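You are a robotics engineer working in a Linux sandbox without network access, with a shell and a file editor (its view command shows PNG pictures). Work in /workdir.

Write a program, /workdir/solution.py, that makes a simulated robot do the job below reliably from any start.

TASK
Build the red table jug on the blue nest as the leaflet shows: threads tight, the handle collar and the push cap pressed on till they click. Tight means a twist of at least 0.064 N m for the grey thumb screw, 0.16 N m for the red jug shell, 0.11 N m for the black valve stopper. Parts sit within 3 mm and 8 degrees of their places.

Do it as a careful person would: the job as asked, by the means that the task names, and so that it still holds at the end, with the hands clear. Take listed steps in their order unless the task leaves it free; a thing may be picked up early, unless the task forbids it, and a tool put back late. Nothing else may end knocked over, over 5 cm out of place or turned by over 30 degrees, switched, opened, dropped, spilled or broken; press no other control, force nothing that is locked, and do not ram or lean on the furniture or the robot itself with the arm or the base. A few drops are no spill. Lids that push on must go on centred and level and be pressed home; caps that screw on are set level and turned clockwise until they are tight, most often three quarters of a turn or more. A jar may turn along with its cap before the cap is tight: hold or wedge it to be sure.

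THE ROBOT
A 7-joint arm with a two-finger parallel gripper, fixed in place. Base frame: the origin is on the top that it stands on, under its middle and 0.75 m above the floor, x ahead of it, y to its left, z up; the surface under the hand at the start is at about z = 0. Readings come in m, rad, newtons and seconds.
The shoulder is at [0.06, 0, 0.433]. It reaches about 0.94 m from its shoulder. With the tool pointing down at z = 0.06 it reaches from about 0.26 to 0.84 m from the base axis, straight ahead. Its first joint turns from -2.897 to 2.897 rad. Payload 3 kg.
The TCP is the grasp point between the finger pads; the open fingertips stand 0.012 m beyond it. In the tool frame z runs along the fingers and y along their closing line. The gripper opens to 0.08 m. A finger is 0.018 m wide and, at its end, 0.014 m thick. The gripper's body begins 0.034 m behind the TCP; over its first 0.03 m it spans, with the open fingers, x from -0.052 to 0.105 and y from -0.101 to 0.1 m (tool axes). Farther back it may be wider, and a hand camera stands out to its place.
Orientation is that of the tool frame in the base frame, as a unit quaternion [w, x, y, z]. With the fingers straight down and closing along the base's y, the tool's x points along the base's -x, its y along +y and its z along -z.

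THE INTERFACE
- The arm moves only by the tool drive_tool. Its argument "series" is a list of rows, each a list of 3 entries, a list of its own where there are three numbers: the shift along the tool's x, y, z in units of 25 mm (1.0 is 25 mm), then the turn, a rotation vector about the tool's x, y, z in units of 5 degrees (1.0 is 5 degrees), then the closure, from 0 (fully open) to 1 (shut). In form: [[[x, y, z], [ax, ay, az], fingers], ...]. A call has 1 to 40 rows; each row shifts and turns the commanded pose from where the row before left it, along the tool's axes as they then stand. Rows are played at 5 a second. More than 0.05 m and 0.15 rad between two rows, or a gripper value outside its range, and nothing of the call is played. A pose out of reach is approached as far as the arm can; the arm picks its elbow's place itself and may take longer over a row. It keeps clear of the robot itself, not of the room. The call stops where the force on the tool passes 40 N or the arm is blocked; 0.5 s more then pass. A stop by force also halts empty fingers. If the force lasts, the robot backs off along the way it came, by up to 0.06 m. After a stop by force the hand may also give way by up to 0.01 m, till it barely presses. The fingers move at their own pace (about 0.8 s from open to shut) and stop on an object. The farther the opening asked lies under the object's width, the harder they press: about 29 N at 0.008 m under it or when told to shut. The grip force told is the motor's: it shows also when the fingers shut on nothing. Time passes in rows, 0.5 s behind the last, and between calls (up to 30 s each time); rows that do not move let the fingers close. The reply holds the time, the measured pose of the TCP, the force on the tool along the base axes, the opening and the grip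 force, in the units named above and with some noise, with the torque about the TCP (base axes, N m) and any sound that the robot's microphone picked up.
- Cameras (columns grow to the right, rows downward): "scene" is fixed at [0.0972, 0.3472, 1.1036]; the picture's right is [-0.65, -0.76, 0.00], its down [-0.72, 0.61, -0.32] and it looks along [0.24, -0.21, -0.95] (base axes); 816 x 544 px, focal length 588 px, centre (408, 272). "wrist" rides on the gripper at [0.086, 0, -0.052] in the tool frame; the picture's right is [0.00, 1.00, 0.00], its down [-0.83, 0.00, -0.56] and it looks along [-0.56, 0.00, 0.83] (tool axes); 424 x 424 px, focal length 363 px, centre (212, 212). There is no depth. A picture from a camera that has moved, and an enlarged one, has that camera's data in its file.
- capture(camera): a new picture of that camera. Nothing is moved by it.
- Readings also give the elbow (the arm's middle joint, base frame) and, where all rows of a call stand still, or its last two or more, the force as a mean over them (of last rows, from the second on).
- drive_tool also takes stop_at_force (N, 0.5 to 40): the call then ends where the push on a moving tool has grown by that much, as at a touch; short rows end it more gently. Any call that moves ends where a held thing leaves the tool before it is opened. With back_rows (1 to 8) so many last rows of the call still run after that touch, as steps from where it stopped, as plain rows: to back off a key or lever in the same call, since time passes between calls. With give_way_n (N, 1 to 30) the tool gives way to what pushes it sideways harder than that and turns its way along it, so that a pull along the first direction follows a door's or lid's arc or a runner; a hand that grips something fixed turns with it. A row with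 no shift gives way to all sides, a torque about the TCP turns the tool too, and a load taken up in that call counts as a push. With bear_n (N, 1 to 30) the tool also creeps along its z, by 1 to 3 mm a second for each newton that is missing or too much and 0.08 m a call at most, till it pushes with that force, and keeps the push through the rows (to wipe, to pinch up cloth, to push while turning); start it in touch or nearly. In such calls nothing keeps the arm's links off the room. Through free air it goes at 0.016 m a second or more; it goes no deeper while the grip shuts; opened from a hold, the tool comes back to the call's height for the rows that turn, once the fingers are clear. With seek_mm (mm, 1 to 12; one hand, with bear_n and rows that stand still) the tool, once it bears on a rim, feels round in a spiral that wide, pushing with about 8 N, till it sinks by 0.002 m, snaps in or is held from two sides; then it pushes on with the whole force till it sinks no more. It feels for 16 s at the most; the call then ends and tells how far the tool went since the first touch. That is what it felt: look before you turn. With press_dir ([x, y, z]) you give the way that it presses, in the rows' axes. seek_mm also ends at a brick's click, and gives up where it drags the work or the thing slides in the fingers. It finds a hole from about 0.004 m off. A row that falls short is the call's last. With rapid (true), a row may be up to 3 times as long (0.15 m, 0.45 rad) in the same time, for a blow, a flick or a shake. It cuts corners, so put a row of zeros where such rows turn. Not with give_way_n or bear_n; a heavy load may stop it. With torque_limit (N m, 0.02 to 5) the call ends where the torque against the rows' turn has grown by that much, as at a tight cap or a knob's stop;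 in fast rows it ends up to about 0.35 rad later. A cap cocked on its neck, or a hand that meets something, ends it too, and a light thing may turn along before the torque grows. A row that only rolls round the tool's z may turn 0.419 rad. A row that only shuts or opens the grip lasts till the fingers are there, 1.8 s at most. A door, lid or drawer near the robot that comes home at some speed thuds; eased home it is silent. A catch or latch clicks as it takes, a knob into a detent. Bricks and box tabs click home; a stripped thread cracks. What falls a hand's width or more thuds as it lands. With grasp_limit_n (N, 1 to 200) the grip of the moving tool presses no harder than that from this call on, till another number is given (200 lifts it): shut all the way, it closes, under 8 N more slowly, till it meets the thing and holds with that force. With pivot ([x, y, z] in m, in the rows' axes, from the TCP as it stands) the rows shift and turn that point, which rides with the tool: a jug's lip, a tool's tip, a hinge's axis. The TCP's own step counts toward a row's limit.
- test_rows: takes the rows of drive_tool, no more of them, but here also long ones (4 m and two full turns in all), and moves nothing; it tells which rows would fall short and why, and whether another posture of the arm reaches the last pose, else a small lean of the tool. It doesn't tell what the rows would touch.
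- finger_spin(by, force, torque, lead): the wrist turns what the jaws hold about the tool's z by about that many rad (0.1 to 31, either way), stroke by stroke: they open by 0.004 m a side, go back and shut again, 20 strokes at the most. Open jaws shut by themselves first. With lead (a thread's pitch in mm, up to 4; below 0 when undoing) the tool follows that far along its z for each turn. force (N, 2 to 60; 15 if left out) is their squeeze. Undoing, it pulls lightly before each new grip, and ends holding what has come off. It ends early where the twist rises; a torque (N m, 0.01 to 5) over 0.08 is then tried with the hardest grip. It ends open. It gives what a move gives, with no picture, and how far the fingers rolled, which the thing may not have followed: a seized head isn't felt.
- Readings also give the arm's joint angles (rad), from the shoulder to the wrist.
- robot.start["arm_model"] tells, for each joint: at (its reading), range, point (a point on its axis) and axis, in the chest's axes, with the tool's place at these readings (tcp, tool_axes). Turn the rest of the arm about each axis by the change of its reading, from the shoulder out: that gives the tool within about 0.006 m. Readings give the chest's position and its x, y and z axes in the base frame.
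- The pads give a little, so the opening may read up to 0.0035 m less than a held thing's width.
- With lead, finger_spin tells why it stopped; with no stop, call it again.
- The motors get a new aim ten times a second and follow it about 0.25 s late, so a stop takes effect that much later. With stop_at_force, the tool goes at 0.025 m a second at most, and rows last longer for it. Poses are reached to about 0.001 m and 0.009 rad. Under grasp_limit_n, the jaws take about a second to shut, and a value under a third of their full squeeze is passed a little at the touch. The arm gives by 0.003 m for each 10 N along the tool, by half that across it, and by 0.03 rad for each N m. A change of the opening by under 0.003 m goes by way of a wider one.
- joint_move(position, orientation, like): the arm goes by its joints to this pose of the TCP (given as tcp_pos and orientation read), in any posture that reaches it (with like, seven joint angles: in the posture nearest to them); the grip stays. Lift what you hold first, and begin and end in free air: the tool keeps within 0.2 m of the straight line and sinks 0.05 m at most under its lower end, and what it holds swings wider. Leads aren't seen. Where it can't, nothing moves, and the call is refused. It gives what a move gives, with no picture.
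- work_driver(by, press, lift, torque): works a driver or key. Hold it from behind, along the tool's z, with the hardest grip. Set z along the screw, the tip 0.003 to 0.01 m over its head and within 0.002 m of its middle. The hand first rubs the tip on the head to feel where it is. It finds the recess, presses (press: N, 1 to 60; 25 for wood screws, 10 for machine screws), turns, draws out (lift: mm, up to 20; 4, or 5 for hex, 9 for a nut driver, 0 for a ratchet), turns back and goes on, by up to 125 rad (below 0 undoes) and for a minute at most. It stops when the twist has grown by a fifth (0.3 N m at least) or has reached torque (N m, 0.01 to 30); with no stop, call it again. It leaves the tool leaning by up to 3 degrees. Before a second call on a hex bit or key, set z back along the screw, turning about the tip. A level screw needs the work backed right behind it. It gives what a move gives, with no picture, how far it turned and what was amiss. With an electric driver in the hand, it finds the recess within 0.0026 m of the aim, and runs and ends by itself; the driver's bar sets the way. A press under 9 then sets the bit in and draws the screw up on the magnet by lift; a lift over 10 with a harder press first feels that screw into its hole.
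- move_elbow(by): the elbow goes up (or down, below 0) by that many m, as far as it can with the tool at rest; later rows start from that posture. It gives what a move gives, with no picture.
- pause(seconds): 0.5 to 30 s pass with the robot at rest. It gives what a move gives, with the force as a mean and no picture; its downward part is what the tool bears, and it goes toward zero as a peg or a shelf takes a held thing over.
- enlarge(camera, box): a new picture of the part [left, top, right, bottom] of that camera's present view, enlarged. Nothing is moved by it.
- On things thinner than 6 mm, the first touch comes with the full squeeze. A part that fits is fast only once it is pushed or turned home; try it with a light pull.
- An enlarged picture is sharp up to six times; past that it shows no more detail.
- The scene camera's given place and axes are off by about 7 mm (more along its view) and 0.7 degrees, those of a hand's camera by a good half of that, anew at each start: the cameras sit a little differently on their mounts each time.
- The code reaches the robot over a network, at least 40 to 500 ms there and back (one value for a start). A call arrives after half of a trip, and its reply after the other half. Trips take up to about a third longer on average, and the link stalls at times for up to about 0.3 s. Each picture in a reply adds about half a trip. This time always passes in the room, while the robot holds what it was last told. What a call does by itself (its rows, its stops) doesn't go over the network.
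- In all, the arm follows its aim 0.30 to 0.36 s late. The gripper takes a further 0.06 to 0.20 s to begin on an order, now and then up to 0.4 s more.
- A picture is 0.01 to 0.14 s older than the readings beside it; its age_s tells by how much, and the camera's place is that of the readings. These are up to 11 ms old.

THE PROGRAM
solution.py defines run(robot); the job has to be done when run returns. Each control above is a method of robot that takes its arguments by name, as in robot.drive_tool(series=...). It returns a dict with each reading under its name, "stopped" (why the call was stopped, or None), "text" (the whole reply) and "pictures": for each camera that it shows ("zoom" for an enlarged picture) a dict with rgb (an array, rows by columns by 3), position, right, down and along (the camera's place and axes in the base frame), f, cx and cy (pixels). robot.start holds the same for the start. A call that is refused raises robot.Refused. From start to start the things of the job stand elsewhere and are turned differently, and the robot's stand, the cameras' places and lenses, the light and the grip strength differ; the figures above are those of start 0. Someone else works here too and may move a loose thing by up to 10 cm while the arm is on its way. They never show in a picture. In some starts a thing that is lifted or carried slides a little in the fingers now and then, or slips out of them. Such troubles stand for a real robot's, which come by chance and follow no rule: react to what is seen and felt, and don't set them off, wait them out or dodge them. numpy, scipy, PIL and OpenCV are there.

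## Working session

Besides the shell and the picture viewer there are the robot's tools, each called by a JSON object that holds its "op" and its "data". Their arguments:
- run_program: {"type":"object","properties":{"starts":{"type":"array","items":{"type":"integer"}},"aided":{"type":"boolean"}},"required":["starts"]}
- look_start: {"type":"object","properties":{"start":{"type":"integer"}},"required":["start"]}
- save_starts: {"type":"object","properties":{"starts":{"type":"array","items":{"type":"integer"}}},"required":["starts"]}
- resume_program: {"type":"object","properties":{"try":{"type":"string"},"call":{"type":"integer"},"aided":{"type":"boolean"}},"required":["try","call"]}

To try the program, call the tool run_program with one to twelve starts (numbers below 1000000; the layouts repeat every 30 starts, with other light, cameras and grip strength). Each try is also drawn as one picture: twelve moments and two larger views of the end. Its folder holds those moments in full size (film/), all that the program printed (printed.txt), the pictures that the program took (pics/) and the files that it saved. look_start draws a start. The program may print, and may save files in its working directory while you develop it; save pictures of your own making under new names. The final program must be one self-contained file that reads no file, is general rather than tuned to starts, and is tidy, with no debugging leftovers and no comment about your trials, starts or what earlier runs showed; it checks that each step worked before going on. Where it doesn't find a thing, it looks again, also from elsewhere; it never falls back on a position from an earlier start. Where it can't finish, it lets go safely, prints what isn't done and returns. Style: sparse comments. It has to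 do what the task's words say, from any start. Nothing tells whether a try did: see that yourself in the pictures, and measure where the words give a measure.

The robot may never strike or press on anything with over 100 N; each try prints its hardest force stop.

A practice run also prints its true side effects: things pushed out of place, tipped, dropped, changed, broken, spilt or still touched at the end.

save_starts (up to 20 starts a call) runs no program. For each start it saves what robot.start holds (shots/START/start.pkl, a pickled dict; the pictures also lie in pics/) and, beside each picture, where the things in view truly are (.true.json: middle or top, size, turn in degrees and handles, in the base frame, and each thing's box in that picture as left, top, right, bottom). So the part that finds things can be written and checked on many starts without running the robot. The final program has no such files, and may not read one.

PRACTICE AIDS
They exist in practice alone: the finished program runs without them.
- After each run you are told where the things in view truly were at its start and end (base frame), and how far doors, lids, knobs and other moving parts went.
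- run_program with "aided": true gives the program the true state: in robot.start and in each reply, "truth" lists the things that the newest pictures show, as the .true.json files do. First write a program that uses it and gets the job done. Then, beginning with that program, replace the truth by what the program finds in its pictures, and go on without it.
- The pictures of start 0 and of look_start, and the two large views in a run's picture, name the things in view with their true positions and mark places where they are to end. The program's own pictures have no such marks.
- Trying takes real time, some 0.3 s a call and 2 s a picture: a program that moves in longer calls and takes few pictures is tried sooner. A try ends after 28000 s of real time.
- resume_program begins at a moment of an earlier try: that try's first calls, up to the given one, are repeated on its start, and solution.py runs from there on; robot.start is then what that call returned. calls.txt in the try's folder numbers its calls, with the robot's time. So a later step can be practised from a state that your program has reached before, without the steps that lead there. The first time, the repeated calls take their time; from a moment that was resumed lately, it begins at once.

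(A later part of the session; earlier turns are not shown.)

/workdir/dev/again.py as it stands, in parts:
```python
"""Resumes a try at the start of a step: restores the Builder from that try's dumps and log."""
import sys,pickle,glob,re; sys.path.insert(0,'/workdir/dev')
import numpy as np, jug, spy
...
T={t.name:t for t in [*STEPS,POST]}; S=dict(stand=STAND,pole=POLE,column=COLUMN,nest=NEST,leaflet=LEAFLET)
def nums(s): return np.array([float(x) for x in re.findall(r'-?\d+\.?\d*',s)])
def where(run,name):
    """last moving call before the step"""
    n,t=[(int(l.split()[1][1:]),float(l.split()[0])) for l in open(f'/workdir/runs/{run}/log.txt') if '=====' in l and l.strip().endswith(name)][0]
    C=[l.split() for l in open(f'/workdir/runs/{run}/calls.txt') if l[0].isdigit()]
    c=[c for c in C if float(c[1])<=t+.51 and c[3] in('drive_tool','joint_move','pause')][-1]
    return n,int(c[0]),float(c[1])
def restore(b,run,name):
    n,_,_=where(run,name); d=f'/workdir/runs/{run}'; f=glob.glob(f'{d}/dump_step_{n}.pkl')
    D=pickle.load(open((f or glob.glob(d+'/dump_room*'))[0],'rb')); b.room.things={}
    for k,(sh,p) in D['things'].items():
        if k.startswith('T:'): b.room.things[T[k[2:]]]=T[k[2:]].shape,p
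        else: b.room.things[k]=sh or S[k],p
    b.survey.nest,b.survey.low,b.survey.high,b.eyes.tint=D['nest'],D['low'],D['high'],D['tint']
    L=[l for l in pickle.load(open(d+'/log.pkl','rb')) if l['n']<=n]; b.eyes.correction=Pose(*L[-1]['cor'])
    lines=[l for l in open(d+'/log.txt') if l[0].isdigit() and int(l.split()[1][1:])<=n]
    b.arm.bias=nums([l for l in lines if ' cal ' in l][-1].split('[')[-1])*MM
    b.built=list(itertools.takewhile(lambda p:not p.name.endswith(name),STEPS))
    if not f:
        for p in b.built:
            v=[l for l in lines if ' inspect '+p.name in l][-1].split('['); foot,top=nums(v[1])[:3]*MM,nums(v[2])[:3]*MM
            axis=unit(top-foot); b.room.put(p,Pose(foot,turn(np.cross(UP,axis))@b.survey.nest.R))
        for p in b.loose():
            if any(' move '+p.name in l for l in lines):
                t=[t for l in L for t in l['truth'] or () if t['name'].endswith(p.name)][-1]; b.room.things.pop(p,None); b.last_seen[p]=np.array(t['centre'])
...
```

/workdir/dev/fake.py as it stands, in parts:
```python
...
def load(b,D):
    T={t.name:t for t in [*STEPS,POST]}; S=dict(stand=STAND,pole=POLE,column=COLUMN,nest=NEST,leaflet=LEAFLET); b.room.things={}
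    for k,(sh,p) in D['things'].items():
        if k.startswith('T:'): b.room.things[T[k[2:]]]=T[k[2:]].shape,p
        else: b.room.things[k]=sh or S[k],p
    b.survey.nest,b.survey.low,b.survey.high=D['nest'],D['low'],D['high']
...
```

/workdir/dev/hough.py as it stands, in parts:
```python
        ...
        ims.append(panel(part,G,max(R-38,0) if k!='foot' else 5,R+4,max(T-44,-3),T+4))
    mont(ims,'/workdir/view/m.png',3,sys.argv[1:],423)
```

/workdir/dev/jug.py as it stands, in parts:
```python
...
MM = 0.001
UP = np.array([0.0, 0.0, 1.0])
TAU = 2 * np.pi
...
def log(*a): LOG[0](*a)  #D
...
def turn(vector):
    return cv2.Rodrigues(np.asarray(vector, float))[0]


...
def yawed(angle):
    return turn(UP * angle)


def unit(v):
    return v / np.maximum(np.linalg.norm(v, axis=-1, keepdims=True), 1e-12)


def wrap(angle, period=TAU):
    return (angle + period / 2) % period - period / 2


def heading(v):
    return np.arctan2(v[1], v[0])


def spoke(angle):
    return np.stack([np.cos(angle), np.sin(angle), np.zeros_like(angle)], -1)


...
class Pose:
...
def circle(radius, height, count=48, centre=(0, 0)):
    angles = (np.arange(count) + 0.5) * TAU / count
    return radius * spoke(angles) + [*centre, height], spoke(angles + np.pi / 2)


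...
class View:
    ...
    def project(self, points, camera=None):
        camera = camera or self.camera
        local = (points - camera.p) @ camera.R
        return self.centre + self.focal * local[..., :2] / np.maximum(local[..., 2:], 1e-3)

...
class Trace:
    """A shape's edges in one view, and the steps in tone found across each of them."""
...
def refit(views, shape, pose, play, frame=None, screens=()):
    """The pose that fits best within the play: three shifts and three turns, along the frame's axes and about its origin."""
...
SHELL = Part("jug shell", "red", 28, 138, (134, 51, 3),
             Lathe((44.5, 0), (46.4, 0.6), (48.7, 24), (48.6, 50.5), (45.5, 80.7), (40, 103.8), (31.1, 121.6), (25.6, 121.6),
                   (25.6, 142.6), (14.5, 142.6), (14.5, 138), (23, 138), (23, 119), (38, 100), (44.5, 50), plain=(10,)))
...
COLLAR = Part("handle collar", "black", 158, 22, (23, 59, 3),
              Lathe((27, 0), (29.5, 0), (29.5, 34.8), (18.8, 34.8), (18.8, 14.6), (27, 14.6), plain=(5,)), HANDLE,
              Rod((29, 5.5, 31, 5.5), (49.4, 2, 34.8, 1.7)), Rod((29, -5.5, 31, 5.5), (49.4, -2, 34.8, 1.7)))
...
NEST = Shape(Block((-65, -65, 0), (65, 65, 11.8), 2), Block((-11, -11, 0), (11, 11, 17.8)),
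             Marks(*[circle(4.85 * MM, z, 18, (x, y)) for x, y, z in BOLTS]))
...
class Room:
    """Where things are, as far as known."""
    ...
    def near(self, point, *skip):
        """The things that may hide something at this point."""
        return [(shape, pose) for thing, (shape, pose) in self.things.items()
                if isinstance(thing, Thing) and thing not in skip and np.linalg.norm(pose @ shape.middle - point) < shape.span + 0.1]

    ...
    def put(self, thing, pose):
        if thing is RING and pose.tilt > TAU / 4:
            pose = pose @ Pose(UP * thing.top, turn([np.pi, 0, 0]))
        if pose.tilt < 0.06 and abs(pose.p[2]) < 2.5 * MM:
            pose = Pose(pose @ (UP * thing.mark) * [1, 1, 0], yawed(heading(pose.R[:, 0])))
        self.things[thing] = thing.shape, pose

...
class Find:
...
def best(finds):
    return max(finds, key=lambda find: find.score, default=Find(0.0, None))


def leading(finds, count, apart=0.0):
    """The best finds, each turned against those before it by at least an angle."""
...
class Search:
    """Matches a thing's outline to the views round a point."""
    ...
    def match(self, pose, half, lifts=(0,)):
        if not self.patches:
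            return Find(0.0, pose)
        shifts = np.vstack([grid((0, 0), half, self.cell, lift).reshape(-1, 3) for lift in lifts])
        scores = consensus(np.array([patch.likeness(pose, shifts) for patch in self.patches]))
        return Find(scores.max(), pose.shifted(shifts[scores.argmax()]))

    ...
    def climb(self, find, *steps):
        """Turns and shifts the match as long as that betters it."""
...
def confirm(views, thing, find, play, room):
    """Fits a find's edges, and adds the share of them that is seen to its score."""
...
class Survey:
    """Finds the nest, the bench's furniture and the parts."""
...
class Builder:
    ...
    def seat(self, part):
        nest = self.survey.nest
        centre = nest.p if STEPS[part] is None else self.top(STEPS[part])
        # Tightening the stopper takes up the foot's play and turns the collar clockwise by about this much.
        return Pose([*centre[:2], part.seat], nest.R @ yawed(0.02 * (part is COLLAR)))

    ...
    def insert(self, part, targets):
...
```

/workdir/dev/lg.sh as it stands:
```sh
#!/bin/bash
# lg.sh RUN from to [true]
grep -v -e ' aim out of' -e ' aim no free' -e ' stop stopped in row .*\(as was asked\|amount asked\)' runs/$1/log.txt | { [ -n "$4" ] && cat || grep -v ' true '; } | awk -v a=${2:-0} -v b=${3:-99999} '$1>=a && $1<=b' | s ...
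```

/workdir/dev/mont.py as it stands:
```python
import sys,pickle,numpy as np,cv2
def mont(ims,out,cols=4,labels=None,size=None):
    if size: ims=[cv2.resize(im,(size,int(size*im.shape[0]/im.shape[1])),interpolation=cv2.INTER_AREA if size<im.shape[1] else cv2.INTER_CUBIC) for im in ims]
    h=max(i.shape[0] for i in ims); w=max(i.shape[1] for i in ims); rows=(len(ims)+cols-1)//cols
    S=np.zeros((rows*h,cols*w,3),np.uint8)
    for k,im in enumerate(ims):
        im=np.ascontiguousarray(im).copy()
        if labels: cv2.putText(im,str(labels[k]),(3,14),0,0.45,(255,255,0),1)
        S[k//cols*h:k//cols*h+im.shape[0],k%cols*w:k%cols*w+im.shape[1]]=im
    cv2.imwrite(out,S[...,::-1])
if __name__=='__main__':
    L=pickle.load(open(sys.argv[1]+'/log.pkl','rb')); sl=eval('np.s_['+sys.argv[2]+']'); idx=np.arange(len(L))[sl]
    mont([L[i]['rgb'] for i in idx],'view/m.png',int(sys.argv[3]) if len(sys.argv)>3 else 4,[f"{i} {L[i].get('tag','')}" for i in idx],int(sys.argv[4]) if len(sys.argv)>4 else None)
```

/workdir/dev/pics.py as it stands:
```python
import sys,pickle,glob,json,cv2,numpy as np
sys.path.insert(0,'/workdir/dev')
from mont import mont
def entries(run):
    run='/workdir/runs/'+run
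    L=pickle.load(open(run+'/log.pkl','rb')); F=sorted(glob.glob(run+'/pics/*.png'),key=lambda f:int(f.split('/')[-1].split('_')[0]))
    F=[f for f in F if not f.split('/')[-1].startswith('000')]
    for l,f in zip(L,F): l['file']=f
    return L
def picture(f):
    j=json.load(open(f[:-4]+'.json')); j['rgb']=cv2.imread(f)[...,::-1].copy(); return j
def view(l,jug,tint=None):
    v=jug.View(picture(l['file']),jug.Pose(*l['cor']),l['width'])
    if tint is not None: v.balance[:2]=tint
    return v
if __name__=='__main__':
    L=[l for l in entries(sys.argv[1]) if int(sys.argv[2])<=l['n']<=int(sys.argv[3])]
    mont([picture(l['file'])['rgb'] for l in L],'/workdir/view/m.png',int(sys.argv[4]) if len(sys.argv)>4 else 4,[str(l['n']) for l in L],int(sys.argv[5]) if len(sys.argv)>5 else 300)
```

```bash
cd /workdir; W=190 dev/lg.sh 029_start130 0 2000 true
```

```text
809 #1 ===== handle collar
826 #13 hunt handle collar 1.31 [323.82 -380.45 0. ]
850 #25 accept handle collar 1.29 [338.37 -394.14 29.09] [0.2 0.98 -0.02]
850 #25 move handle collar rest_on_neck slant 0.26 1.37 spot [0. 0. 12.] 6.00 0.00
867 #29 true [349. -370. 26.] -69.00 90 [-17. 68.] tcp [320.4 -407.8 77.7]
867 #29 sight handle collar [0.86 0.92 -0.33] [339.23 -393.22 28.75] 0.60 0.00
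869 #31 true [349. -370. 26.] -69.00 90 [-17. 68.] tcp [324.2 -401.1 49.9]
869 #31 sight handle collar [0.9 0.65 0.22] [339.27 -393.5 29.3 ] 0.54 0.00
877 #38 true [348. -369. 26.] -69.00 90 [-16. 68.] tcp [327.9 -396.3 29.6]
877 #38 grip handle collar [-0.04 0.38 0.02] -0.00 0.60 0.60 57.80 at [339.04 -392.91 29.4 ]
879 #40 true [348. -368. 47.] -69.00 90 [5. 89.] tcp [328. -395.7 50.7]
879 #40 held handle collar [0.02 0.25 0. ] 0.05 0.81 0.81 57.80 at [339.18 -392.29 50.48]
888 #45 true [391. 55. 179.] -29.00 0 [123. 235.] tcp [407.4 46.7 208. ]
888 #45 held handle collar [0.88 -0.24 0.15] 1.06 0.69 0.73 57.80 at [407.62 45.7 196.44]
892 #49 tool z [-0.74 -0.64 -0.2 ] y [-0.66 0.75 -0. ] target [407.07 45.07 160. ]
901 #57 noise [0.02 -0.02 -0.01 -0.1 -0.05 -0.34] [1.73 1.58 2.44 19.58 19.7 13.97]
907 #63 zero [0 0] [-0. 0. 0.01 0.07 0.04 -0.44]
907 #64 true [391. 54. 157.] -29.00 0 [101. 213.] tcp [407. 45.9 185.8]
913 #65 low False [0.57 -0.21 -0.46] [-1.2 -0.3 -0.8]
913 #66 true [391. 54. 142.] -29.00 0 [86. 198.] tcp [407.4 45.9 171.1]
913 #66 held handle collar [0.81 0.05 -0.31] -0.75 0.57 0.51 57.80 at [407.64 44.86 159.54]
922 #74 zero [2.50 0] [0.01 -0.02 0. -0.05 0.1 -0.35]
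922 #75 true [392. 55. 157.] -29.00 0 [100. 213.] tcp [408.7 46.7 185.8]
925 #76 low True [1.65 0.74 8.04] [-1.7 -0.1 0.1]
927 #77 bear 3 [408.73 45.95 179.1 ] [-1. -0.43 2.07]
930 #80 contact [-31.07 -3.31 5. ] F [-1.2 -0.5 2.75] tq [-0.01 0.1 -0. ] at [1.1 0.43 7.54]
930 #81 true [392. 55. 150.] -29.00 0 [94. 206.] tcp [408. 46.6 179.1]
930 #81 held handle collar [0.33 -0.06 0.33] 0.03 0.71 0.63 57.80 at [408.17 45.5 167.54]
939 #89 zero [0 2.50] [-0. 0. 0.01 -0.08 0.06 -0.39]
939 #90 true [391. 57. 157.] -29.00 0 [101. 213.] tcp [407.1 48.9 186.1]
943 #91 low True [-0.1 2.7 8.74] [0.3 -0.5 0.1]
945 #92 bear 3 [407.23 48.05 180.2 ] [0.38 -1.76 2.78]
948 #95 contact [8.38 -23.66 5. ] F [0.4 -1.79 3.86] tq [-0.1 -0.04 0. ] at [-0.01 2.67 8.44]
948 #96 true [391. 57. 151.] -29.00 0 [94. 207.] tcp [406.8 48.8 180. ]
948 #96 held handle collar [0.61 -0.14 0.49] 0.18 0.71 0.70 57.80 at [407.06 47.74 168.44]
955 #102 zero [-2.50 0] [0. -0.02 -0.03 -0.07 -0.02 -0.47]
955 #103 true [388. 54. 157.] -29.00 0 [101. 213.] tcp [404.3 46. 185.6]
958 #104 low True [-3.07 -0.67 9.34] [-0.6 -0.1 0.3]
960 #105 bear 3 [403.93 44.95 180.8 ] [-0.14 -0.24 2.37]
963 #108 contact [20.33 2.55 5. ] F [-0.52 0.09 4.82] tq [0.01 -0.09 0.02] at [-3.33 -0.26 9.14]
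963 #109 true [387. 54. 152.] -29.00 0 [96. 208.] tcp [403.5 45.8 180.7]
963 #109 held handle collar [0.95 -0.27 0.27] 1.14 0.67 0.56 57.80 at [403.74 44.81 169.14]
963 #109 SLID handle collar [0.95 -0.27 0.27] 1.14
970 #115 zero [0 -2.50] [-0.01 -0.02 0.01 0.04 -0.04 -0.37]
970 #116 true [392. 53. 156.] -29.00 1 [99. 212.] tcp [407.4 44.1 184.7]
972 #117 low True [1.04 -2.74 10.31] [0.9 -1. 0.3]
974 #118 bear 3 [408.73 42.95 180.9 ] [-0.03 -0.2 2.39]
978 #121 contact [-24.94 20.52 5. ] F [-0.36 -0.09 4.47] tq [0.09 0.12 -0. ] at [1.13 -2.63 10.21]
978 #122 true [393. 52. 152.] -29.00 1 [95. 208.] tcp [408.4 43.8 180.9]
978 #122 held handle collar [-0.49 -0.16 0.54] -0.52 0.70 0.63 57.80 at [408.2 42.44 170.21]
986 #130 zero [1.20 0] [-0.01 -0.02 0.01 -0.03 -0.02 -0.41]
986 #131 true [393. 55. 156.] -30.00 1 [99. 213.] tcp [409. 46.2 185.4]
989 #132 low True [2.31 0.61 10.7 ] [0.5 0.2 1.4]
991 #133 bear 3 [409.93 46.05 181.2 ] [0.01 -0.04 2.54]
995 #136 contact [-27.01 -5.54 5. ] F [-0.1 -0.12 3.83] tq [-0.02 0.11 -0.01] at [2.28 0.5 10.5 ]
995 #137 true [394. 56. 152.] -30.00 1 [95. 209.] tcp [409.5 46.9 181.2]
995 #137 held handle collar [-0.33 0.14 0.11] -0.85 0.73 0.64 57.80 at [409.35 45.57 170.5 ]
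1003 #145 zero [0 1.20] [0. 0. 0. 0.07 -0.01 -0.27]
1003 #146 true [392. 56. 156.] -30.00 1 [100. 213.] tcp [407.4 47.8 185.7]
1006 #147 low True [0.76 0.64 9.41] [-0.2 -0.1 0.3]
1008 #148 bear 3 [408.63 46.35 179.9 ] [-1.19 -1.01 2.92]
1012 #151 contact [-11.76 -20.26 5. ] F [-1.42 -1.58 3.5 ] tq [-0.08 0.05 -0.01] at [0.82 0.71 9.01]
1012 #152 true [392. 56. 150.] -30.00 0 [94. 207.] tcp [408.1 47.2 179.7]
1012 #152 held handle collar [-0.53 -0.07 0.22] -0.92 0.71 0.64 57.80 at [407.89 45.78 169.01]
1017 #157 zero [-1.20 0] [0. 0.02 0. -0.06 0.1 -0.36]
1017 #158 true [390. 55. 156.] -29.00 1 [99. 212.] tcp [406.1 46.5 184.9]
1021 #159 low True [-0.94 0.23 7.71] [0.7 -0.4 -0.8]
1023 #160 bear 3 [406.63 46.05 175.1 ] [0.64 -0.3 -0.06]
1026 #163 contact [-199.11 301.72 5. ] F [0.54 -0.8 -0.06] tq [-0. -0.04 -0.01] at [-1.03 0.43 4.41]
1026 #164 true [390. 55. 146.] -29.00 1 [89. 202.] tcp [406.2 46.9 175.1]
1026 #164 held handle collar [-0.4 -0.06 0.19] -1.04 0.68 0.59 57.80 at [406.04 45.5 164.41]
1035 #172 zero [0 -1.20] [0.02 -0.01 0. 0.05 -0.01 -0.4 ]
1035 #173 true [392. 54. 155.] -29.00 1 [99. 212.] tcp [407.8 45.4 184.5]
1038 #174 low True [0.08 -0.46 8.41] [0.7 0.7 -0.8]
1040 #175 bear 3 [407.83 45.15 175. ] [0. 0.24 -0.66]
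1044 #178 contact [111.03 -144.75 5. ] F [-0.19 0.19 0.09] tq [-0.03 0.01 0. ] at [0.18 -0.46 4.41]
1044 #179 true [391. 55. 146.] -29.00 1 [89. 203.] tcp [407.4 46. 175.1]
1044 #179 held handle collar [0.5 0.19 -0.66] -0.60 0.63 0.61 57.80 at [407.25 44.61 164.41]
1053 #187 zero [0 0] [0. 0. 0. -0.1 -0.11 -0.4 ]
1053 #188 true [391. 56. 155.] -30.00 1 [99. 212.] tcp [406.8 47. 184.5]
1058 #189 low False [0.15 0.98 0.51] [-1.2 0.5 -0.8]
1058 #190 true [392. 56. 142.] -30.00 1 [85. 199.] tcp [407.4 47.5 171.2]
1058 #190 held handle collar [0.14 -0.04 -0.67] -2.03 0.55 0.52 57.80 at [407.22 46.05 160.51]
```

```bash
cd /workdir; for s in 120 125; do W=150 dev/lg.sh 027_start$s 0 3000 true | awk '/===== neck gasket/{f=1} /===== jug shell/{f=0} f' | grep -v -e ' sight ' -e ' bear ' | tail -n +7| head -32; done;  W=150 dev/lg.sh 027_start146 0 3000 true | awk '/===== valve pin/{f=1} /===== push/{f=0} f' | grep -v -e ' sight ' -e ' bear ' | tail -n +5 | head -30
```

```text
467 #304 true [542. -18. 28.] -49.00 3 [22. 35.] tcp [541.8 -18.4 36.9]
467 #304 held neck gasket [-0.08 -0.3 0.14] -0.03 0.80 0.80 42.30 at [540.45 -19.1 22.1 ]
472 #308 true [445. 81. 187.] -49.00 3 [180. 194.] tcp [444.4 81.1 195.8]
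472 #308 held neck gasket [0.08 -0.09 0.54] -0.02 0.75 0.75 42.30 at [443.05 80.4 181. ]
478 #311 touch [0. 0. 0.] 6.50 [442.92 81.27 162.7 ] [-1.25 -0.42 3.99]
478 #313 true [444. 82. 171.] -49.00 3 [164. 178.] tcp [444.3 82.1 179.3]
478 #313 held neck gasket [-0.09 0.21 -0.36] -0.17 0.70 0.70 42.30 at [442.95 81.4 164.5 ]
483 #316 touch [0.9 0. 0. ] 5.70 [442.42 80.57 161.9 ] [-1.32 -0.23 3.3 ]
492 #323 touch [0.45 -0.78 0. ] 5.70 [442.52 80.87 161.9 ] [-0.97 -0.52 3.05]
500 #330 touch [-0.45 -0.78 0. ] 6.10 [442.15 81.47 162.3 ] [-0.74 -0.39 3.74]
501 #332 true [444. 82. 171.] -49.00 2 [164. 177.] tcp [443.6 82.3 179. ]
501 #332 held neck gasket [-0.09 0.1 0.13] -0.22 0.70 0.69 42.30 at [442.25 81.6 164.2 ]
509 #338 touch [-0.9 0. 0. ] 6.90 [443.32 81.77 163.1 ] [-0.89 -0.11 3.51]
517 #345 touch [-0.45 0.78 0. ] 6.80 [443.92 79.9 163. ] [-0.85 -0.33 3.52]
524 #350 touch [0.45 0.78 0. ] 6.00 [442.99 80.71 162.2 ] [-1.07 -0.21 3.85]
525 #352 true [445. 81. 170.] -49.00 2 [164. 177.] tcp [444.5 81.5 178.4]
525 #352 held neck gasket [0.09 0.16 -0.15] -0.31 0.70 0.70 42.30 at [443.15 80.71 163.6 ]
533 #358 touch [1.8 0. 0. ] 4.99 [442.14 80.06 161.19] [-0.99 0.11 3.46]
541 #365 touch [-1.56 0.9 0. ] 7.59 [445.04 81.74 163.79] [-0.33 0. 3.47]
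550 #372 touch [0.9 -1.56 0. ] 6.31 [441.63 82.08 162.51] [-0.67 -0.65 3.1 ]
551 #374 true [442. 84. 170.] -49.00 3 [163. 177.] tcp [442.5 83.6 178.2]
551 #374 held neck gasket [-0.27 0.11 0.19] -0.30 0.69 0.68 42.30 at [441.03 82.91 163.41]
558 #380 touch [0. 1.8 0. ] 6.80 [444.25 79.27 163. ] [-0.64 0.04 3.61]
565 #385 touch [-0.9 -1.56 0. ] 6.80 [443.08 82.54 163. ] [-0.71 -0.43 3.11]
570 #389 touch [1.56 0.9 0. ] 5.40 [442.55 79.6 161.6 ] [-0.71 -0.03 3.28]
571 #391 true [444. 80. 170.] -50.00 2 [163. 176.] tcp [444.2 79.6 178.1]
571 #391 held neck gasket [0.1 -0.15 0.11] -0.43 0.69 0.68 42.30 at [442.88 78.87 163.3 ]
579 #397 touch [-1.8 0. 0. ] 7.50 [444.08 82.54 163.7 ] [-0.59 -0.11 3.55]
586 #401 touch [1.56 -0.9 0. ] -0.40 [441.68 80.04 155.8 ] [-0.26 0.03 3.75]
591 #406 true [443. 81. 162.] -50.00 0 [156. 167.] tcp [432.7 81.5 237.8]
596 #409 true [443. 81. 162.] -50.00 0 [156. 167.] tcp [445. 90. 238.]
596 #409 inspect neck gasket [443.08 80.74 156.47] top [443.08 80.73 167.67] [0.56 0.27 0.03] [0.68 0.62]
615 #396 true [304. 163. 28.] 104.00 2 [21. 34.] tcp [304.1 161.6 37.2]
615 #396 held neck gasket [-0.05 0.3 -0.09] 0.16 0.68 0.68 42.90 at [304.05 162.67 21.2 ]
621 #400 true [338. 48. 187.] 15.00 2 [181. 194.] tcp [336. 47.5 197.1]
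621 #400 held neck gasket [-0.12 -0.11 0.12] 0.06 0.66 0.66 42.90 at [336.33 48.25 181.1 ]
634 #410 touch [0. 0. 0.] 5.20 [336.26 48.57 161.4 ] [-0.75 -0.03 3.23]
635 #412 true [337. 48. 170.] 15.00 2 [163. 176.] tcp [336. 47.4 179.5]
635 #412 held neck gasket [0.07 -0.17 0.08] -0.77 0.63 0.62 42.90 at [336.29 48.14 163.5 ]
640 #415 touch [0.9 0. 0. ] 5.30 [335.9 48.81 161.5 ] [-0.6 -0.61 3.6 ]
648 #422 touch [0.45 -0.78 0. ] 5.20 [336.49 48.98 161.4 ] [-0.9 -0.1 3.16]
657 #429 touch [-0.45 -0.78 0. ] 5.40 [336.99 47.75 161.6 ] [-0.79 0.13 3.67]
658 #431 true [338. 47. 170.] 15.00 3 [162. 177.] tcp [336.7 47.2 179.4]
658 #431 held neck gasket [0.45 0.03 -0.01] -2.38 0.55 0.42 42.90 at [337.02 48.01 163.4 ]
658 #431 SLID neck gasket [0.45 0.03 -0.01] -2.38
670 #439 touch [-0.9 0. 0. ] -0.32 [336.85 47.54 155.88] [-0.54 0.28 3.57]
676 #444 true [337. 47. 162.] 15.00 0 [156. 167.] tcp [380.4 50.6 284.5]
681 #447 true [337. 47. 162.] 15.00 0 [156. 167.] tcp [348.8 66.4 234.7]
681 #447 inspect neck gasket [337.05 47.35 157.08] top [336.98 47.32 168.28] [1.02 0.88 0.37] [0.55 0.49]
1599 #854 true [323. -142. 15.] -171.00 2 [0. 30.] tcp [324.1 -142.8 37.2]
1599 #854 grip valve pin [-0.21 0.27 -0. ] 0.00 0.57 0.59 12.70 at [323.5 -143.09 0. ]
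1601 #856 true [323. -141. 35.] -171.00 2 [19. 50.] tcp [323.3 -142.5 56.8]
1601 #856 held valve pin [-0.61 0.41 0.28] 0.22 0.85 0.84 12.70 at [322.73 -142.86 19.6 ]
1608 #860 true [370. -255. 243.] 159.00 2 [227. 258.] tcp [369.8 -255.3 264.5]
1608 #860 held valve pin [-2.36 0.07 1.45] 1.15 0.68 0.58 12.70 at [369.57 -255.71 227.3 ]
1608 #860 SLID valve pin [-2.36 0.07 1.45] 1.15
1620 #866 touch [0. 0. 0.] 16.70 [371.17 -256. 204. ] [-0.68 0.4 3.66]
1621 #868 true [370. -253. 222.] 159.00 2 [207. 237.] tcp [370.3 -253.2 244.1]
1621 #868 held valve pin [0.56 0.05 -0.07] 1.09 0.69 0.64 12.70 at [370.99 -256.11 205.51]
1632 #874 touch [0.9 0. 0. ] 16.48 [369.77 -254.84 203.78] [0.21 -1.49 3.92]
1643 #881 touch [0.45 -0.78 0. ] 16.79 [370.75 -255.35 204.09] [-0.34 1.05 3.83]
1654 #888 touch [-0.45 -0.78 0. ] 16.58 [372.31 -255.88 203.88] [-1.06 0.34 3.58]
1655 #890 true [371. -252. 222.] 159.00 1 [207. 238.] tcp [370.5 -253.3 244.4]
1655 #890 held valve pin [-0.05 0.07 0.63] 0.33 0.63 0.61 12.70 at [371.11 -255.78 205.78]
1665 #896 touch [-0.9 0. 0. ] 16.89 [372.73 -255.49 204.19] [-0.96 -0.51 3.36]
1678 #902 touch [-0.45 0.78 0. ] -1.10 [371.36 -258.02 186.2 ] [-0.97 0.59 4.23]
1686 #907 true [370. -255. 202.] 159.00 0 [187. 217.] tcp [373.7 -265.7 287.7]
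1691 #910 true [370. -255. 202.] 159.00 0 [187. 217.] tcp [379.8 -251.9 288.6]
1691 #910 inspect valve pin [370.31 -255.43 188.46] top [370.15 -255.1 219.06] [0.69 1.16 0.69] [0.50 0.42]
```

```bash
cd /workdir; cat > dev/insp.py <<'EOF'
"""Offline: the pictures of each inspect call of a run."""
import sys,pickle,glob,re; sys.path.insert(0,'/workdir/dev')
import numpy as np, jug
from jug import *
from pics import entries, view
from again import nums, T
np.set_printoptions(precision=2,suppress=True,linewidth=200)
def cases(run):
    d='/workdir/runs/'+run; L=entries(run); D=pickle.load(open(glob.glob(d+'/dump_room*')[0],'rb')); seen={}
    for l in open(d+'/log.txt'):
        if ' inspect ' in l:
            n=int(l.split()[1][1:]); part=T[l.split(' inspect ')[1].split(' [')[0]]; v=l.split('['); foot,top=nums(v[1])[:3]*MM,nums(v[2])[:3]*MM
            E=[e for e in L if e['n']<=n][-2:]; pose=Pose(foot,turn(np.cross(UP,unit(top-foot)))@D['nest'].R)
            t=[t for e in E for t in e['truth'] or () if t['name'].endswith(part.name)]
            room=Room(); room.things['nest']=NEST,D['nest']
            for p,q in seen.items():
                if p is not part: room.put(p,q)
            yield n,part,pose,[view(e,jug,D['tint']) for e in E],room,D['nest'],t[-1] if t else None,nums(v[-1])
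            seen[part]=pose
EOF
cat > /tmp/t1.py <<'EOF'
import sys; sys.path.insert(0,'/workdir/dev')
from insp import *
import time
for run,yaw0 in (('027_start130',-44),('027_start137',-58),('027_start143',137)):
  for n,part,pose,V,room,nest,t,sc in cases(run):
    if part is not COLLAR: continue
    t0=time.time(); c=room.pose(SHELL)@(UP*SHELL.top); seat=Pose([*c[:2],part.seat],nest.R)
    search=Search(V,part,seat@part.shape.core,0.03); screens=room.near(c,part)
    F=[search.match(Pose(c,turn(tilt*spoke(np.array(side)))@yawed(yaw))@Pose(-UP*.008),.008,(0,.004,.008)) for yaw in np.arange(18)*TAU/18 for tilt,side in [(0,0.)]+[(.4,k*TAU/6) for k in range(6)]]
    F=[search.climb(f,.15,.07) for f in leading(F,3,.4)]
    print(run,n,t and (np.array(t['centre'])*1000,t['yaw'],t['tilt']),sc)
    for f in F:
        g=confirm(V,part,f,Survey.ASKEW,room)
        print('   ',round(f.score,2),round(g.score-f.score,2),g.pose@part.shape.middle/MM,np.degrees(heading(g.pose.R[:,0])).round(),np.degrees(g.pose.tilt).round(),round(time.time()-t0,1))
EOF
python3 /tmp/t1.py
```

```text
027_start130 594 (array([398.,  60., 145.]), -69.0, 28) [0.3  0.21 0.26 0.2 ]
    0.63 0.59 [399.71  56.44 144.84] -68.0 29.0 2.4
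    0.64 0.59 [399.62  56.38 144.97] -68.0 29.0 3.6
    0.6 0.38 [403.68  49.39 147.03] -117.0 39.0 4.5
027_start137 855 (array([474., 202., 142.]), -67.0, 28) [0.26 0.22 0.25 0.18]
    0.55 0.52 [479.42 197.34 144.25] -69.0 32.0 2.2
    0.57 0.48 [478.73 195.44 141.67] -70.0 31.0 3.2
    0.49 0.27 [455.33 195.15 153.35] -94.0 31.0 4.2
027_start143 654 (array([381., 400.,  24.]), -174.0, 90) [0.22 0.15 0.26 0.2 ]
    0.17 0.17 [416.63 204.78 164.25] -73.0 26.0 2.2
    0.15 0.14 [428.93 213.77 166.79] -147.0 23.0 3.4
    0.15 0.16 [400.72 182.01 162.13] 100.0 28.0 4.6
027_start143 717 (array([419., 179., 142.]), 137.0, 12) [0.44 0.49 0.42 0.45]
    0.51 0.29 [402.48 183.03 141.68] -15.0 17.0 2.1
    0.53 0.54 [417.69 180.57 141.99] 136.0 12.0 3.1
    0.49 0.27 [410.13 191.25 144.84] -51.0 22.0 4.0
027_start143 755 (array([419., 200., 139.]), -134.0, 0) [0.52 0.46 0.43 0.42]
    0.59 0.37 [420.26 188.98 137.8 ] -133.0 12.0 2.1
    0.53 0.26 [398.62 178.85 153.  ] -120.0 29.0 3.3
    0.59 0.48 [415.12 193.72 137.82] -137.0 5.0 4.4
```

```bash
cd /workdir; cat > /tmp/t2.py <<'EOF'
import sys; sys.path.insert(0,'/workdir/dev')
from insp import *
import collections
order=list(STEPS); R=collections.defaultdict(list)
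def look(part,V,room,nest):
    c=nest.p if STEPS[part] is None else room.pose(STEPS[part])@(UP*STEPS[part].top); seat=Pose([*c[:2],part.seat+PROUD.get(part,0)],nest.R)
    search=Search(V,part,seat@part.shape.core,0.02)
    m=search.match(seat,.003,(0,))
    pose,score=refit(V,part.shape,seat,[3*MM]*3+[.04,.04,0],Pose(seat@(UP*part.top)),room.near(c,part))
    return m.score,score
for s in (120,125,127,128,138,143,146,148,149):
  for n,part,pose,V,room,nest,t,sc in cases(f'027_start{s}'):
    if part is COLLAR and abs(wrap(np.radians(t['yaw'])-heading(nest.R[:,0])))>.1: continue
    R[part.name,'in'].append(look(part,V,room,nest))
    if part is not CAP:
        room.put(part,pose); nxt=order[order.index(part)+1]; R[nxt.name,'out'].append(look(nxt,V,room,nest))
for p in order:
    for k in('in','out'):
        a=np.array(R[p.name,k])
        if len(a): print(f'{p.name:14s}{k:4s} colour',np.percentile(a[:,0],[0,50,100]),'edges',np.percentile(a[:,1],[0,50,100]),'sum',np.percentile(a.sum(1),[0,50,100]))
EOF
python3 /tmp/t2.py
```

```text
jug foot      in   colour [0.68 0.75 0.76] edges [0.54 0.64 0.76] sum [1.29 1.39 1.5 ]
thumb screw   in   colour [0.68 0.71 0.78] edges [0.41 0.55 0.64] sum [1.13 1.26 1.41]
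thumb screw   out  colour [-0.01 -0.    0.02] edges [0.29 0.32 0.39] sum [0.31 0.33 0.39]
cushion       in   colour [0.76 0.78 0.8 ] edges [0.46 0.67 0.71] sum [1.22 1.44 1.5 ]
cushion       out  colour [0.   0.   0.03] edges [0.22 0.28 0.3 ] sum [0.22 0.28 0.3 ]
glass liner   in   colour [0.   0.   0.48] edges [0.42 0.49 0.53] sum [0.42 0.5  1.01]
glass liner   out  colour [0. 0. 0.] edges [0.17 0.27 0.42] sum [0.17 0.27 0.42]
neck gasket   in   colour [0.3  0.45 0.49] edges [0.49 0.6  0.68] sum [0.81 1.02 1.13]
neck gasket   out  colour [0.04 0.06 0.09] edges [0.17 0.2  0.26] sum [0.24 0.26 0.33]
jug shell     in   colour [0. 0. 0.] edges [0.31 0.47 0.67] sum [0.31 0.47 0.67]
jug shell     out  colour [0. 0. 0.] edges [0.12 0.15 0.16] sum [0.12 0.15 0.16]
trim ring     in   colour [0.22 0.26 0.28] edges [0.54 0.57 0.61] sum [0.78 0.84 0.89]
trim ring     out  colour [0.14 0.2  0.27] edges [0.22 0.28 0.31] sum [0.4  0.48 0.55]
tea strainer  in   colour [0.42 0.52 0.57] edges [0.46 0.55 0.65] sum [0.97 1.08 1.19]
tea strainer  out  colour [0.16 0.23 0.28] edges [0.12 0.14 0.17] sum [0.31 0.37 0.43]
handle collar in   colour [0.48 0.53 0.58] edges [0.48 0.54 0.56] sum [1.   1.05 1.14]
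handle collar out  colour [0. 0. 0.] edges [0.14 0.18 0.21] sum [0.14 0.18 0.21]
valve stopper in   colour [0.31 0.37 0.43] edges [0.44 0.55 0.65] sum [0.8  0.92 1.  ]
valve stopper out  colour [0.29 0.3  0.34] edges [0.23 0.25 0.32] sum [0.52 0.56 0.64]
valve pin     in   colour [0.25 0.46 0.69] edges [0.49 0.56 0.68] sum [0.77 1.01 1.32]
valve pin     out  colour [-0.  0.  0.] edges [0.32 0.37 0.43] sum [0.32 0.37 0.43]
push cap      in   colour [0.6  0.66 0.7 ] edges [0.43 0.63 0.72] sum [1.13 1.31 1.38]
push cap      out  colour [-0.  0.  0.] edges [0.2  0.23 0.27] sum [0.2  0.23 0.27]
```

```bash
cd /workdir; grep -h REFUSED runs/027_start*/log.txt runs/02[56]_start*/log.txt | cut -c1-520; grep -h 'inspect jug shell' runs/027_start*/log.txt | sed 's/.*\[//' | tr '\n' ' '; echo; grep -h 'inspect glass' runs/027_start*/log.txt | sed 's/.*\[//' | tr '\n' ' '; echo; for s in 120 125 127 128 130 137 138 143 146 148 149; do tail -1 runs/027_start$s/printed.txt | cut -c1-330; done
```

```text
987 #615 REFUSED joint_move it found no way there; nothing moved [-0.44 0.17 0.00 2.38 0.19 1.16 -2.95] {'position': [0.35551258749128417, 0.378600672273861, 0.23617308969049558], 'orientation': [-0.3787168803299169, -0.26679199908017887, 0.8319085514964624, -0.3054893054217035], 'like': [0.943584366962614, 0.716407816464476, -0.015526466011307982, 1.5922965690194542, -0.045003767779946004, 1.8478671714728128, 0.31727235033825885]}
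988 #617 REFUSED joint_move it found no way there; nothing moved [-0.44 0.17 0.00 2.38 0.19 1.16 -2.95] {'position': [0.35551258749128417, 0.378600672273861, 0.23617308969049558], 'orientation': [-0.3787168803299169, -0.26679199908017887, 0.8319085514964624, -0.3054893054217035], 'like': [0.943584366962614, 0.716407816464476, -0.015526466011307982, 1.5922965690194542, -0.045003767779946004, 1.8478671714728128, 0.31727235033825885]}
1309 #783 REFUSED joint_move it found no way there; nothing moved [0.91 0.08 0.00 2.25 0.15 0.98 0.79] {'position': [0.47720547486639087, 0.1875255089623297, 0.3167], 'orientation': [-0.10443295760133504, 0.7620184419182936, -0.12653599799020257, -0.6264266060407057], 'like': [0.15924210493654053, 0.6369633371357265, 0.0, 1.6856721466138023, 0.5602356583270939, 2.0947158391769394, -2.7340412551113737]}
1313 #786 REFUSED joint_move it found no way there; nothing moved [0.91 0.07 0.00 2.24 0.15 1.00 0.79] {'position': [0.47720547486639087, 0.1875255089623297, 0.3262713318148987], 'orientation': [-0.10443295760133504, 0.7620184419182936, -0.12653599799020257, -0.6264266060407057], 'like': [0.11979608140943676, 0.620880712496116, 0.044935445715579704, 1.6886772322436356, 0.5520802513959776, 2.098382386332152, -2.711103828542273]}
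52 #42 REFUSED joint_move it found no way there; nothing moved [-0.93 -0.72 0.01 2.37 -0.17 1.72 -0.65] {'position': [0.07501432453069003, -0.2175471448347136, 0.5599000000000002], 'orientation': [-0.1282607824129236, -0.5074078971676973, 0.8486492034136711, -0.0766872031829409], 'like': [-1.17803230119908, -1.3059122808174188, -0.06108653314005698, 2.708441091798242, -0.28574035026671585, 1.5399145939269612, -2.2972913036160842]}
67 #40 REFUSED joint_move it found no way there; nothing moved [-0.73 -0.68 -0.01 2.19 -0.18 1.88 -0.63] {'position': [0.15972480807519343, -0.08079647997643515, 0.6189000000000002], 'orientation': [-0.15540496933990905, 0.7539090420238662, 0.6086151799781557, 0.1925045832162849], 'like': [-1.226606460782452, -1.0724044956881564, -0.00691058504596931, 2.3888249891319053, 0.31840964821854695, 2.2344041482260195, 0.699706578943244]}
0.65 0.59] 0.57 0.52] 0.47 0.42] 0.46 0.40] 0.49 0.43] 0.56 0.50] 0.53 0.47] 0.56 0.50] 0.58 0.53] 0.68 0.62] 0.54 0.37] 0.48 0.42] 0.55 0.49] 0.60 0.53] 0.57 0.51] 0.49 0.43] 0.46 0.33] 0.48 0.42] 0.59 0.53] 0.67 0.61] 0.58 0.52] 0.47 0.41] 
0.51 0.46] 0.48 0.43] 0.50 0.44] 0.49 0.43] 0.52 0.46] 0.47 0.41] 0.49 0.40] 0.49 0.40] 0.42 0.33] 0.53 0.42] 0.49 0.43] 
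sim 1407 real 2033 cpu 131 mem 250 ['620:SLID jug shell [ 0.1  -0.06  4.69] 0.40', '970:SLID handle collar [-1.23 -0.2   0.16] -3.03', '1080:SLID handle collar [-2.78  0.16  6.97] 2.09', '1378:SLID push cap [-0.79  0.18  2.58] 0.36']
sim 1435 real 1731 cpu 195 mem 249 ['658:SLID neck gasket [ 0.45  0.03 -0.01] -2.38', '1056:SLID handle collar [ 0.98  0.16 -0.86] 2.61', '1159:SLID valve stopper [-2.45  0.1   6.41] -6.28', "1165:Gone the valve stopper isn't in the fingers"]
sim 1651 real 2044 cpu 169 mem 252 ['514:Trouble stopped on the way: stopped in row 2: th', '791:SLID jug shell [-0.51  0.83  4.57] 0.18', '1090:Trouble stopped on the way: stopped in row 2: th', '1231:SLID handle collar [ 0.82 -0.09  1.25] 0.29']
sim 1473 real 2023 cpu 143 mem 249 ['512:Gone the neck gasket has moved', '1035:SLID handle collar [ 1.98  0.02 -4.31] -5.38', '1201:SLID valve stopper [-3.21  0.09  2.54] -6.86', '1207:SLID valve stopper [-2.37  0.07 -0.34] -1.74']
sim 1221 real 1611 cpu 249 mem 251 ["876:Gone the handle collar isn't on the jug"]
sim 1895 real 2161 cpu 378 mem 256 ['987:REFUSED joint_move it found no way there; nothin', '987:NoWay it found no way there; nothing moved', '988:REFUSED joint_move it found no way there; nothin', '988:again it found no way there; nothing moved', '1189:SLID trim ring [-1.25  0.03  2.64] 1.25', '1259:SLID tea strainer [0.15 0.04
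sim 1467 real 1864 cpu 202 mem 253 ['560:SLID valve stopper [0.38 0.24 1.08] 0.07']
sim 1357 real 1884 cpu 200 mem 254 ['537:Gone the jug shell has moved', '898:SLID handle collar [ 3.6   0.18 -0.92] -0.44', "923:Gone the handle collar isn't on the jug", '1328:SLID push cap [-0.09  0.02 -1.64] 0.77']
sim 1758 real 2036 cpu 168 mem 252 ['351:Gone the thumb screw has moved', '1608:SLID valve pin [-2.36  0.07  1.45] 1.15']
sim 1332 real 1742 cpu 189 mem 253 ['1078:SLID valve stopper [ 3.46 -0.13  6.44] 7.50', '1085:SLID valve stopper [-0.64  0.01  1.72] -2.93']
sim 1288 real 1724 cpu 130 mem 250 ['607:SLID jug shell [-0.84  0.42  0.74] 1.94', '921:SLID handle collar [-0.09 -0.13  0.07] -3.29']
```

```bash
cd /workdir; for s in 125 127 128 130 137 138 143 146; do echo -n "$s: "; grep -B3 -A4 ' neck \[' runs/027_start$s/log.txt | grep -e ' true ' -e ' neck \[' | sed -e 's/  */ /g' | awk '{ if ($3=="true") {s=$0; sub(/.*true /,"",s); sub(/ \[[^]]*\] tcp.*/,"",s); printf "%s | ",s} else printf "NECK | "}'; echo; done; grep -h -A6 'held handle collar.*19[0-9]\.' runs/027_start127/log.txt | head -3 | cut -c1-150
```

```text
125: NECK | [338. 63. 140.] -96.00 0 | [338. 63. 140.] -96.00 0 | 
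127: [236. 319. 181.] 2.00 1 | NECK | [237. 324. 140.] -13.00 0 | [237. 324. 140.] -13.00 0 | 
128: [137. 366. 179.] 16.00 0 | NECK | [138. 365. 140.] 17.00 0 | [138. 365. 140.] 17.00 0 | 
130: [394. 60. 182.] -44.00 0 | NECK | [398. 60. 145.] -69.00 28 | [398. 60. 145.] -69.00 28 | 
137: [468. 203. 182.] -58.00 1 | NECK | [474. 202. 142.] -67.00 28 | [474. 202. 142.] -67.00 28 | 
138: [391. 201. 182.] -44.00 0 | NECK | [394. 200. 140.] -44.00 0 | [394. 200. 140.] -44.00 0 | 
143: NECK | [381. 400. 24.] -174.00 90 | [381. 400. 24.] -174.00 90 | [420. 174. 177.] 136.00 0 | NECK | [419. 179. 142.] 137.00 12 | [419. 179. 142.] 137.00 12 | 
146: [ 364. -274. 182.] 76.00 1 | NECK | [ 365. -272. 140.] 72.00 0 | [ 365. -272. 140.] 72.00 0 | 
1231 #726 held handle collar [ 0.82 -0.09  1.25] 0.29 0.70 0.27 58.00 at [254.61 321.   198.15]
1231 #726 SLID handle collar [ 0.82 -0.09  1.25] 0.29
1248 #735 neck [0. 0. 0.] [ 0.22 -1.02  0.41] [-0.1  0.4 -0.7]
```

```bash
cd /workdir; cat dev/draw.py | head -30; cat > /tmp/t3.py <<'EOF'
import sys; sys.path.insert(0,'/workdir/dev')
from insp import *
from mont import mont
import draw
ims=[]
for run in ('027_start130','027_start138','027_start128'):
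  for n,part,pose,V,room,nest,t,sc in cases(run):
    if part is not COLLAR: continue
    c=room.pose(SHELL)@(UP*SHELL.top); seat=Pose([*c[:2],part.seat],nest.R)
    search=Search(V,part,seat@part.shape.core,0.03)
    F=[search.match(Pose(c,turn(tilt*spoke(np.array(side)))@yawed(np.radians(t['yaw'])))@Pose(-UP*.008),.008,(0,.004,.008)) for tilt,side in ([(0,0.)] if t['tilt']<5 else [(.4,k*TAU/6) for k in range(6)])]
    g=confirm(V,part,search.climb(best(F),.15,.07) if t['tilt']>5 else Find(0,Pose(pose.p,yawed(np.radians(t['yaw'])))),Survey.ASKEW,room)
    for v in V:
        e=[e for e in entries(run) if e['n']<=n][-2:][V.index(v)]
        im=cv2.imread(e['file'])[...,::-1].copy(); im=(255*(im/255.)**.55).astype(np.uint8); k=3; im=cv2.resize(im,None,fx=k,fy=k,interpolation=cv2.INTER_CUBIC)
        tr=Trace(v,part.shape,g.pose,MM)
        for p in tr.pixels: cv2.circle(im,tuple(np.rint((p+.5)*k).astype(int)),1,(0,255,255),-1)
        m=((v.project(g.pose@part.shape.middle*[1,1,0]+UP*.17))*k).astype(int); m=np.clip(m,390,424*k-390)
        ims.append(im[m[1]-390:m[1]+390,m[0]-390:m[0]+390])
    break
mont(ims,'/workdir/view/m.png',3,[str(i) for i in range(len(ims))],560)
EOF
python3 /tmp/t3.py
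```

```text
import numpy as np,cv2
def overlay(view,shape,pose,camera=None,k=2,gam=1.0,col=(0,255,255)):
    camera=camera or view.camera
    im=cv2.resize((255*(view.rgb/255)**gam).astype(np.uint8),None,fx=k,fy=k,interpolation=cv2.INTER_CUBIC)
    pts,_=shape.edges(pose.inverse()@camera.p)
    for u,v in (view.project(pose@pts,camera)+0.5)*k-0.5:
        if abs(u)<1e4 and abs(v)<1e4: cv2.circle(im,(int(round(u*8)),int(round(v*8))),7,col,-1,cv2.LINE_AA,3)
    return im
```

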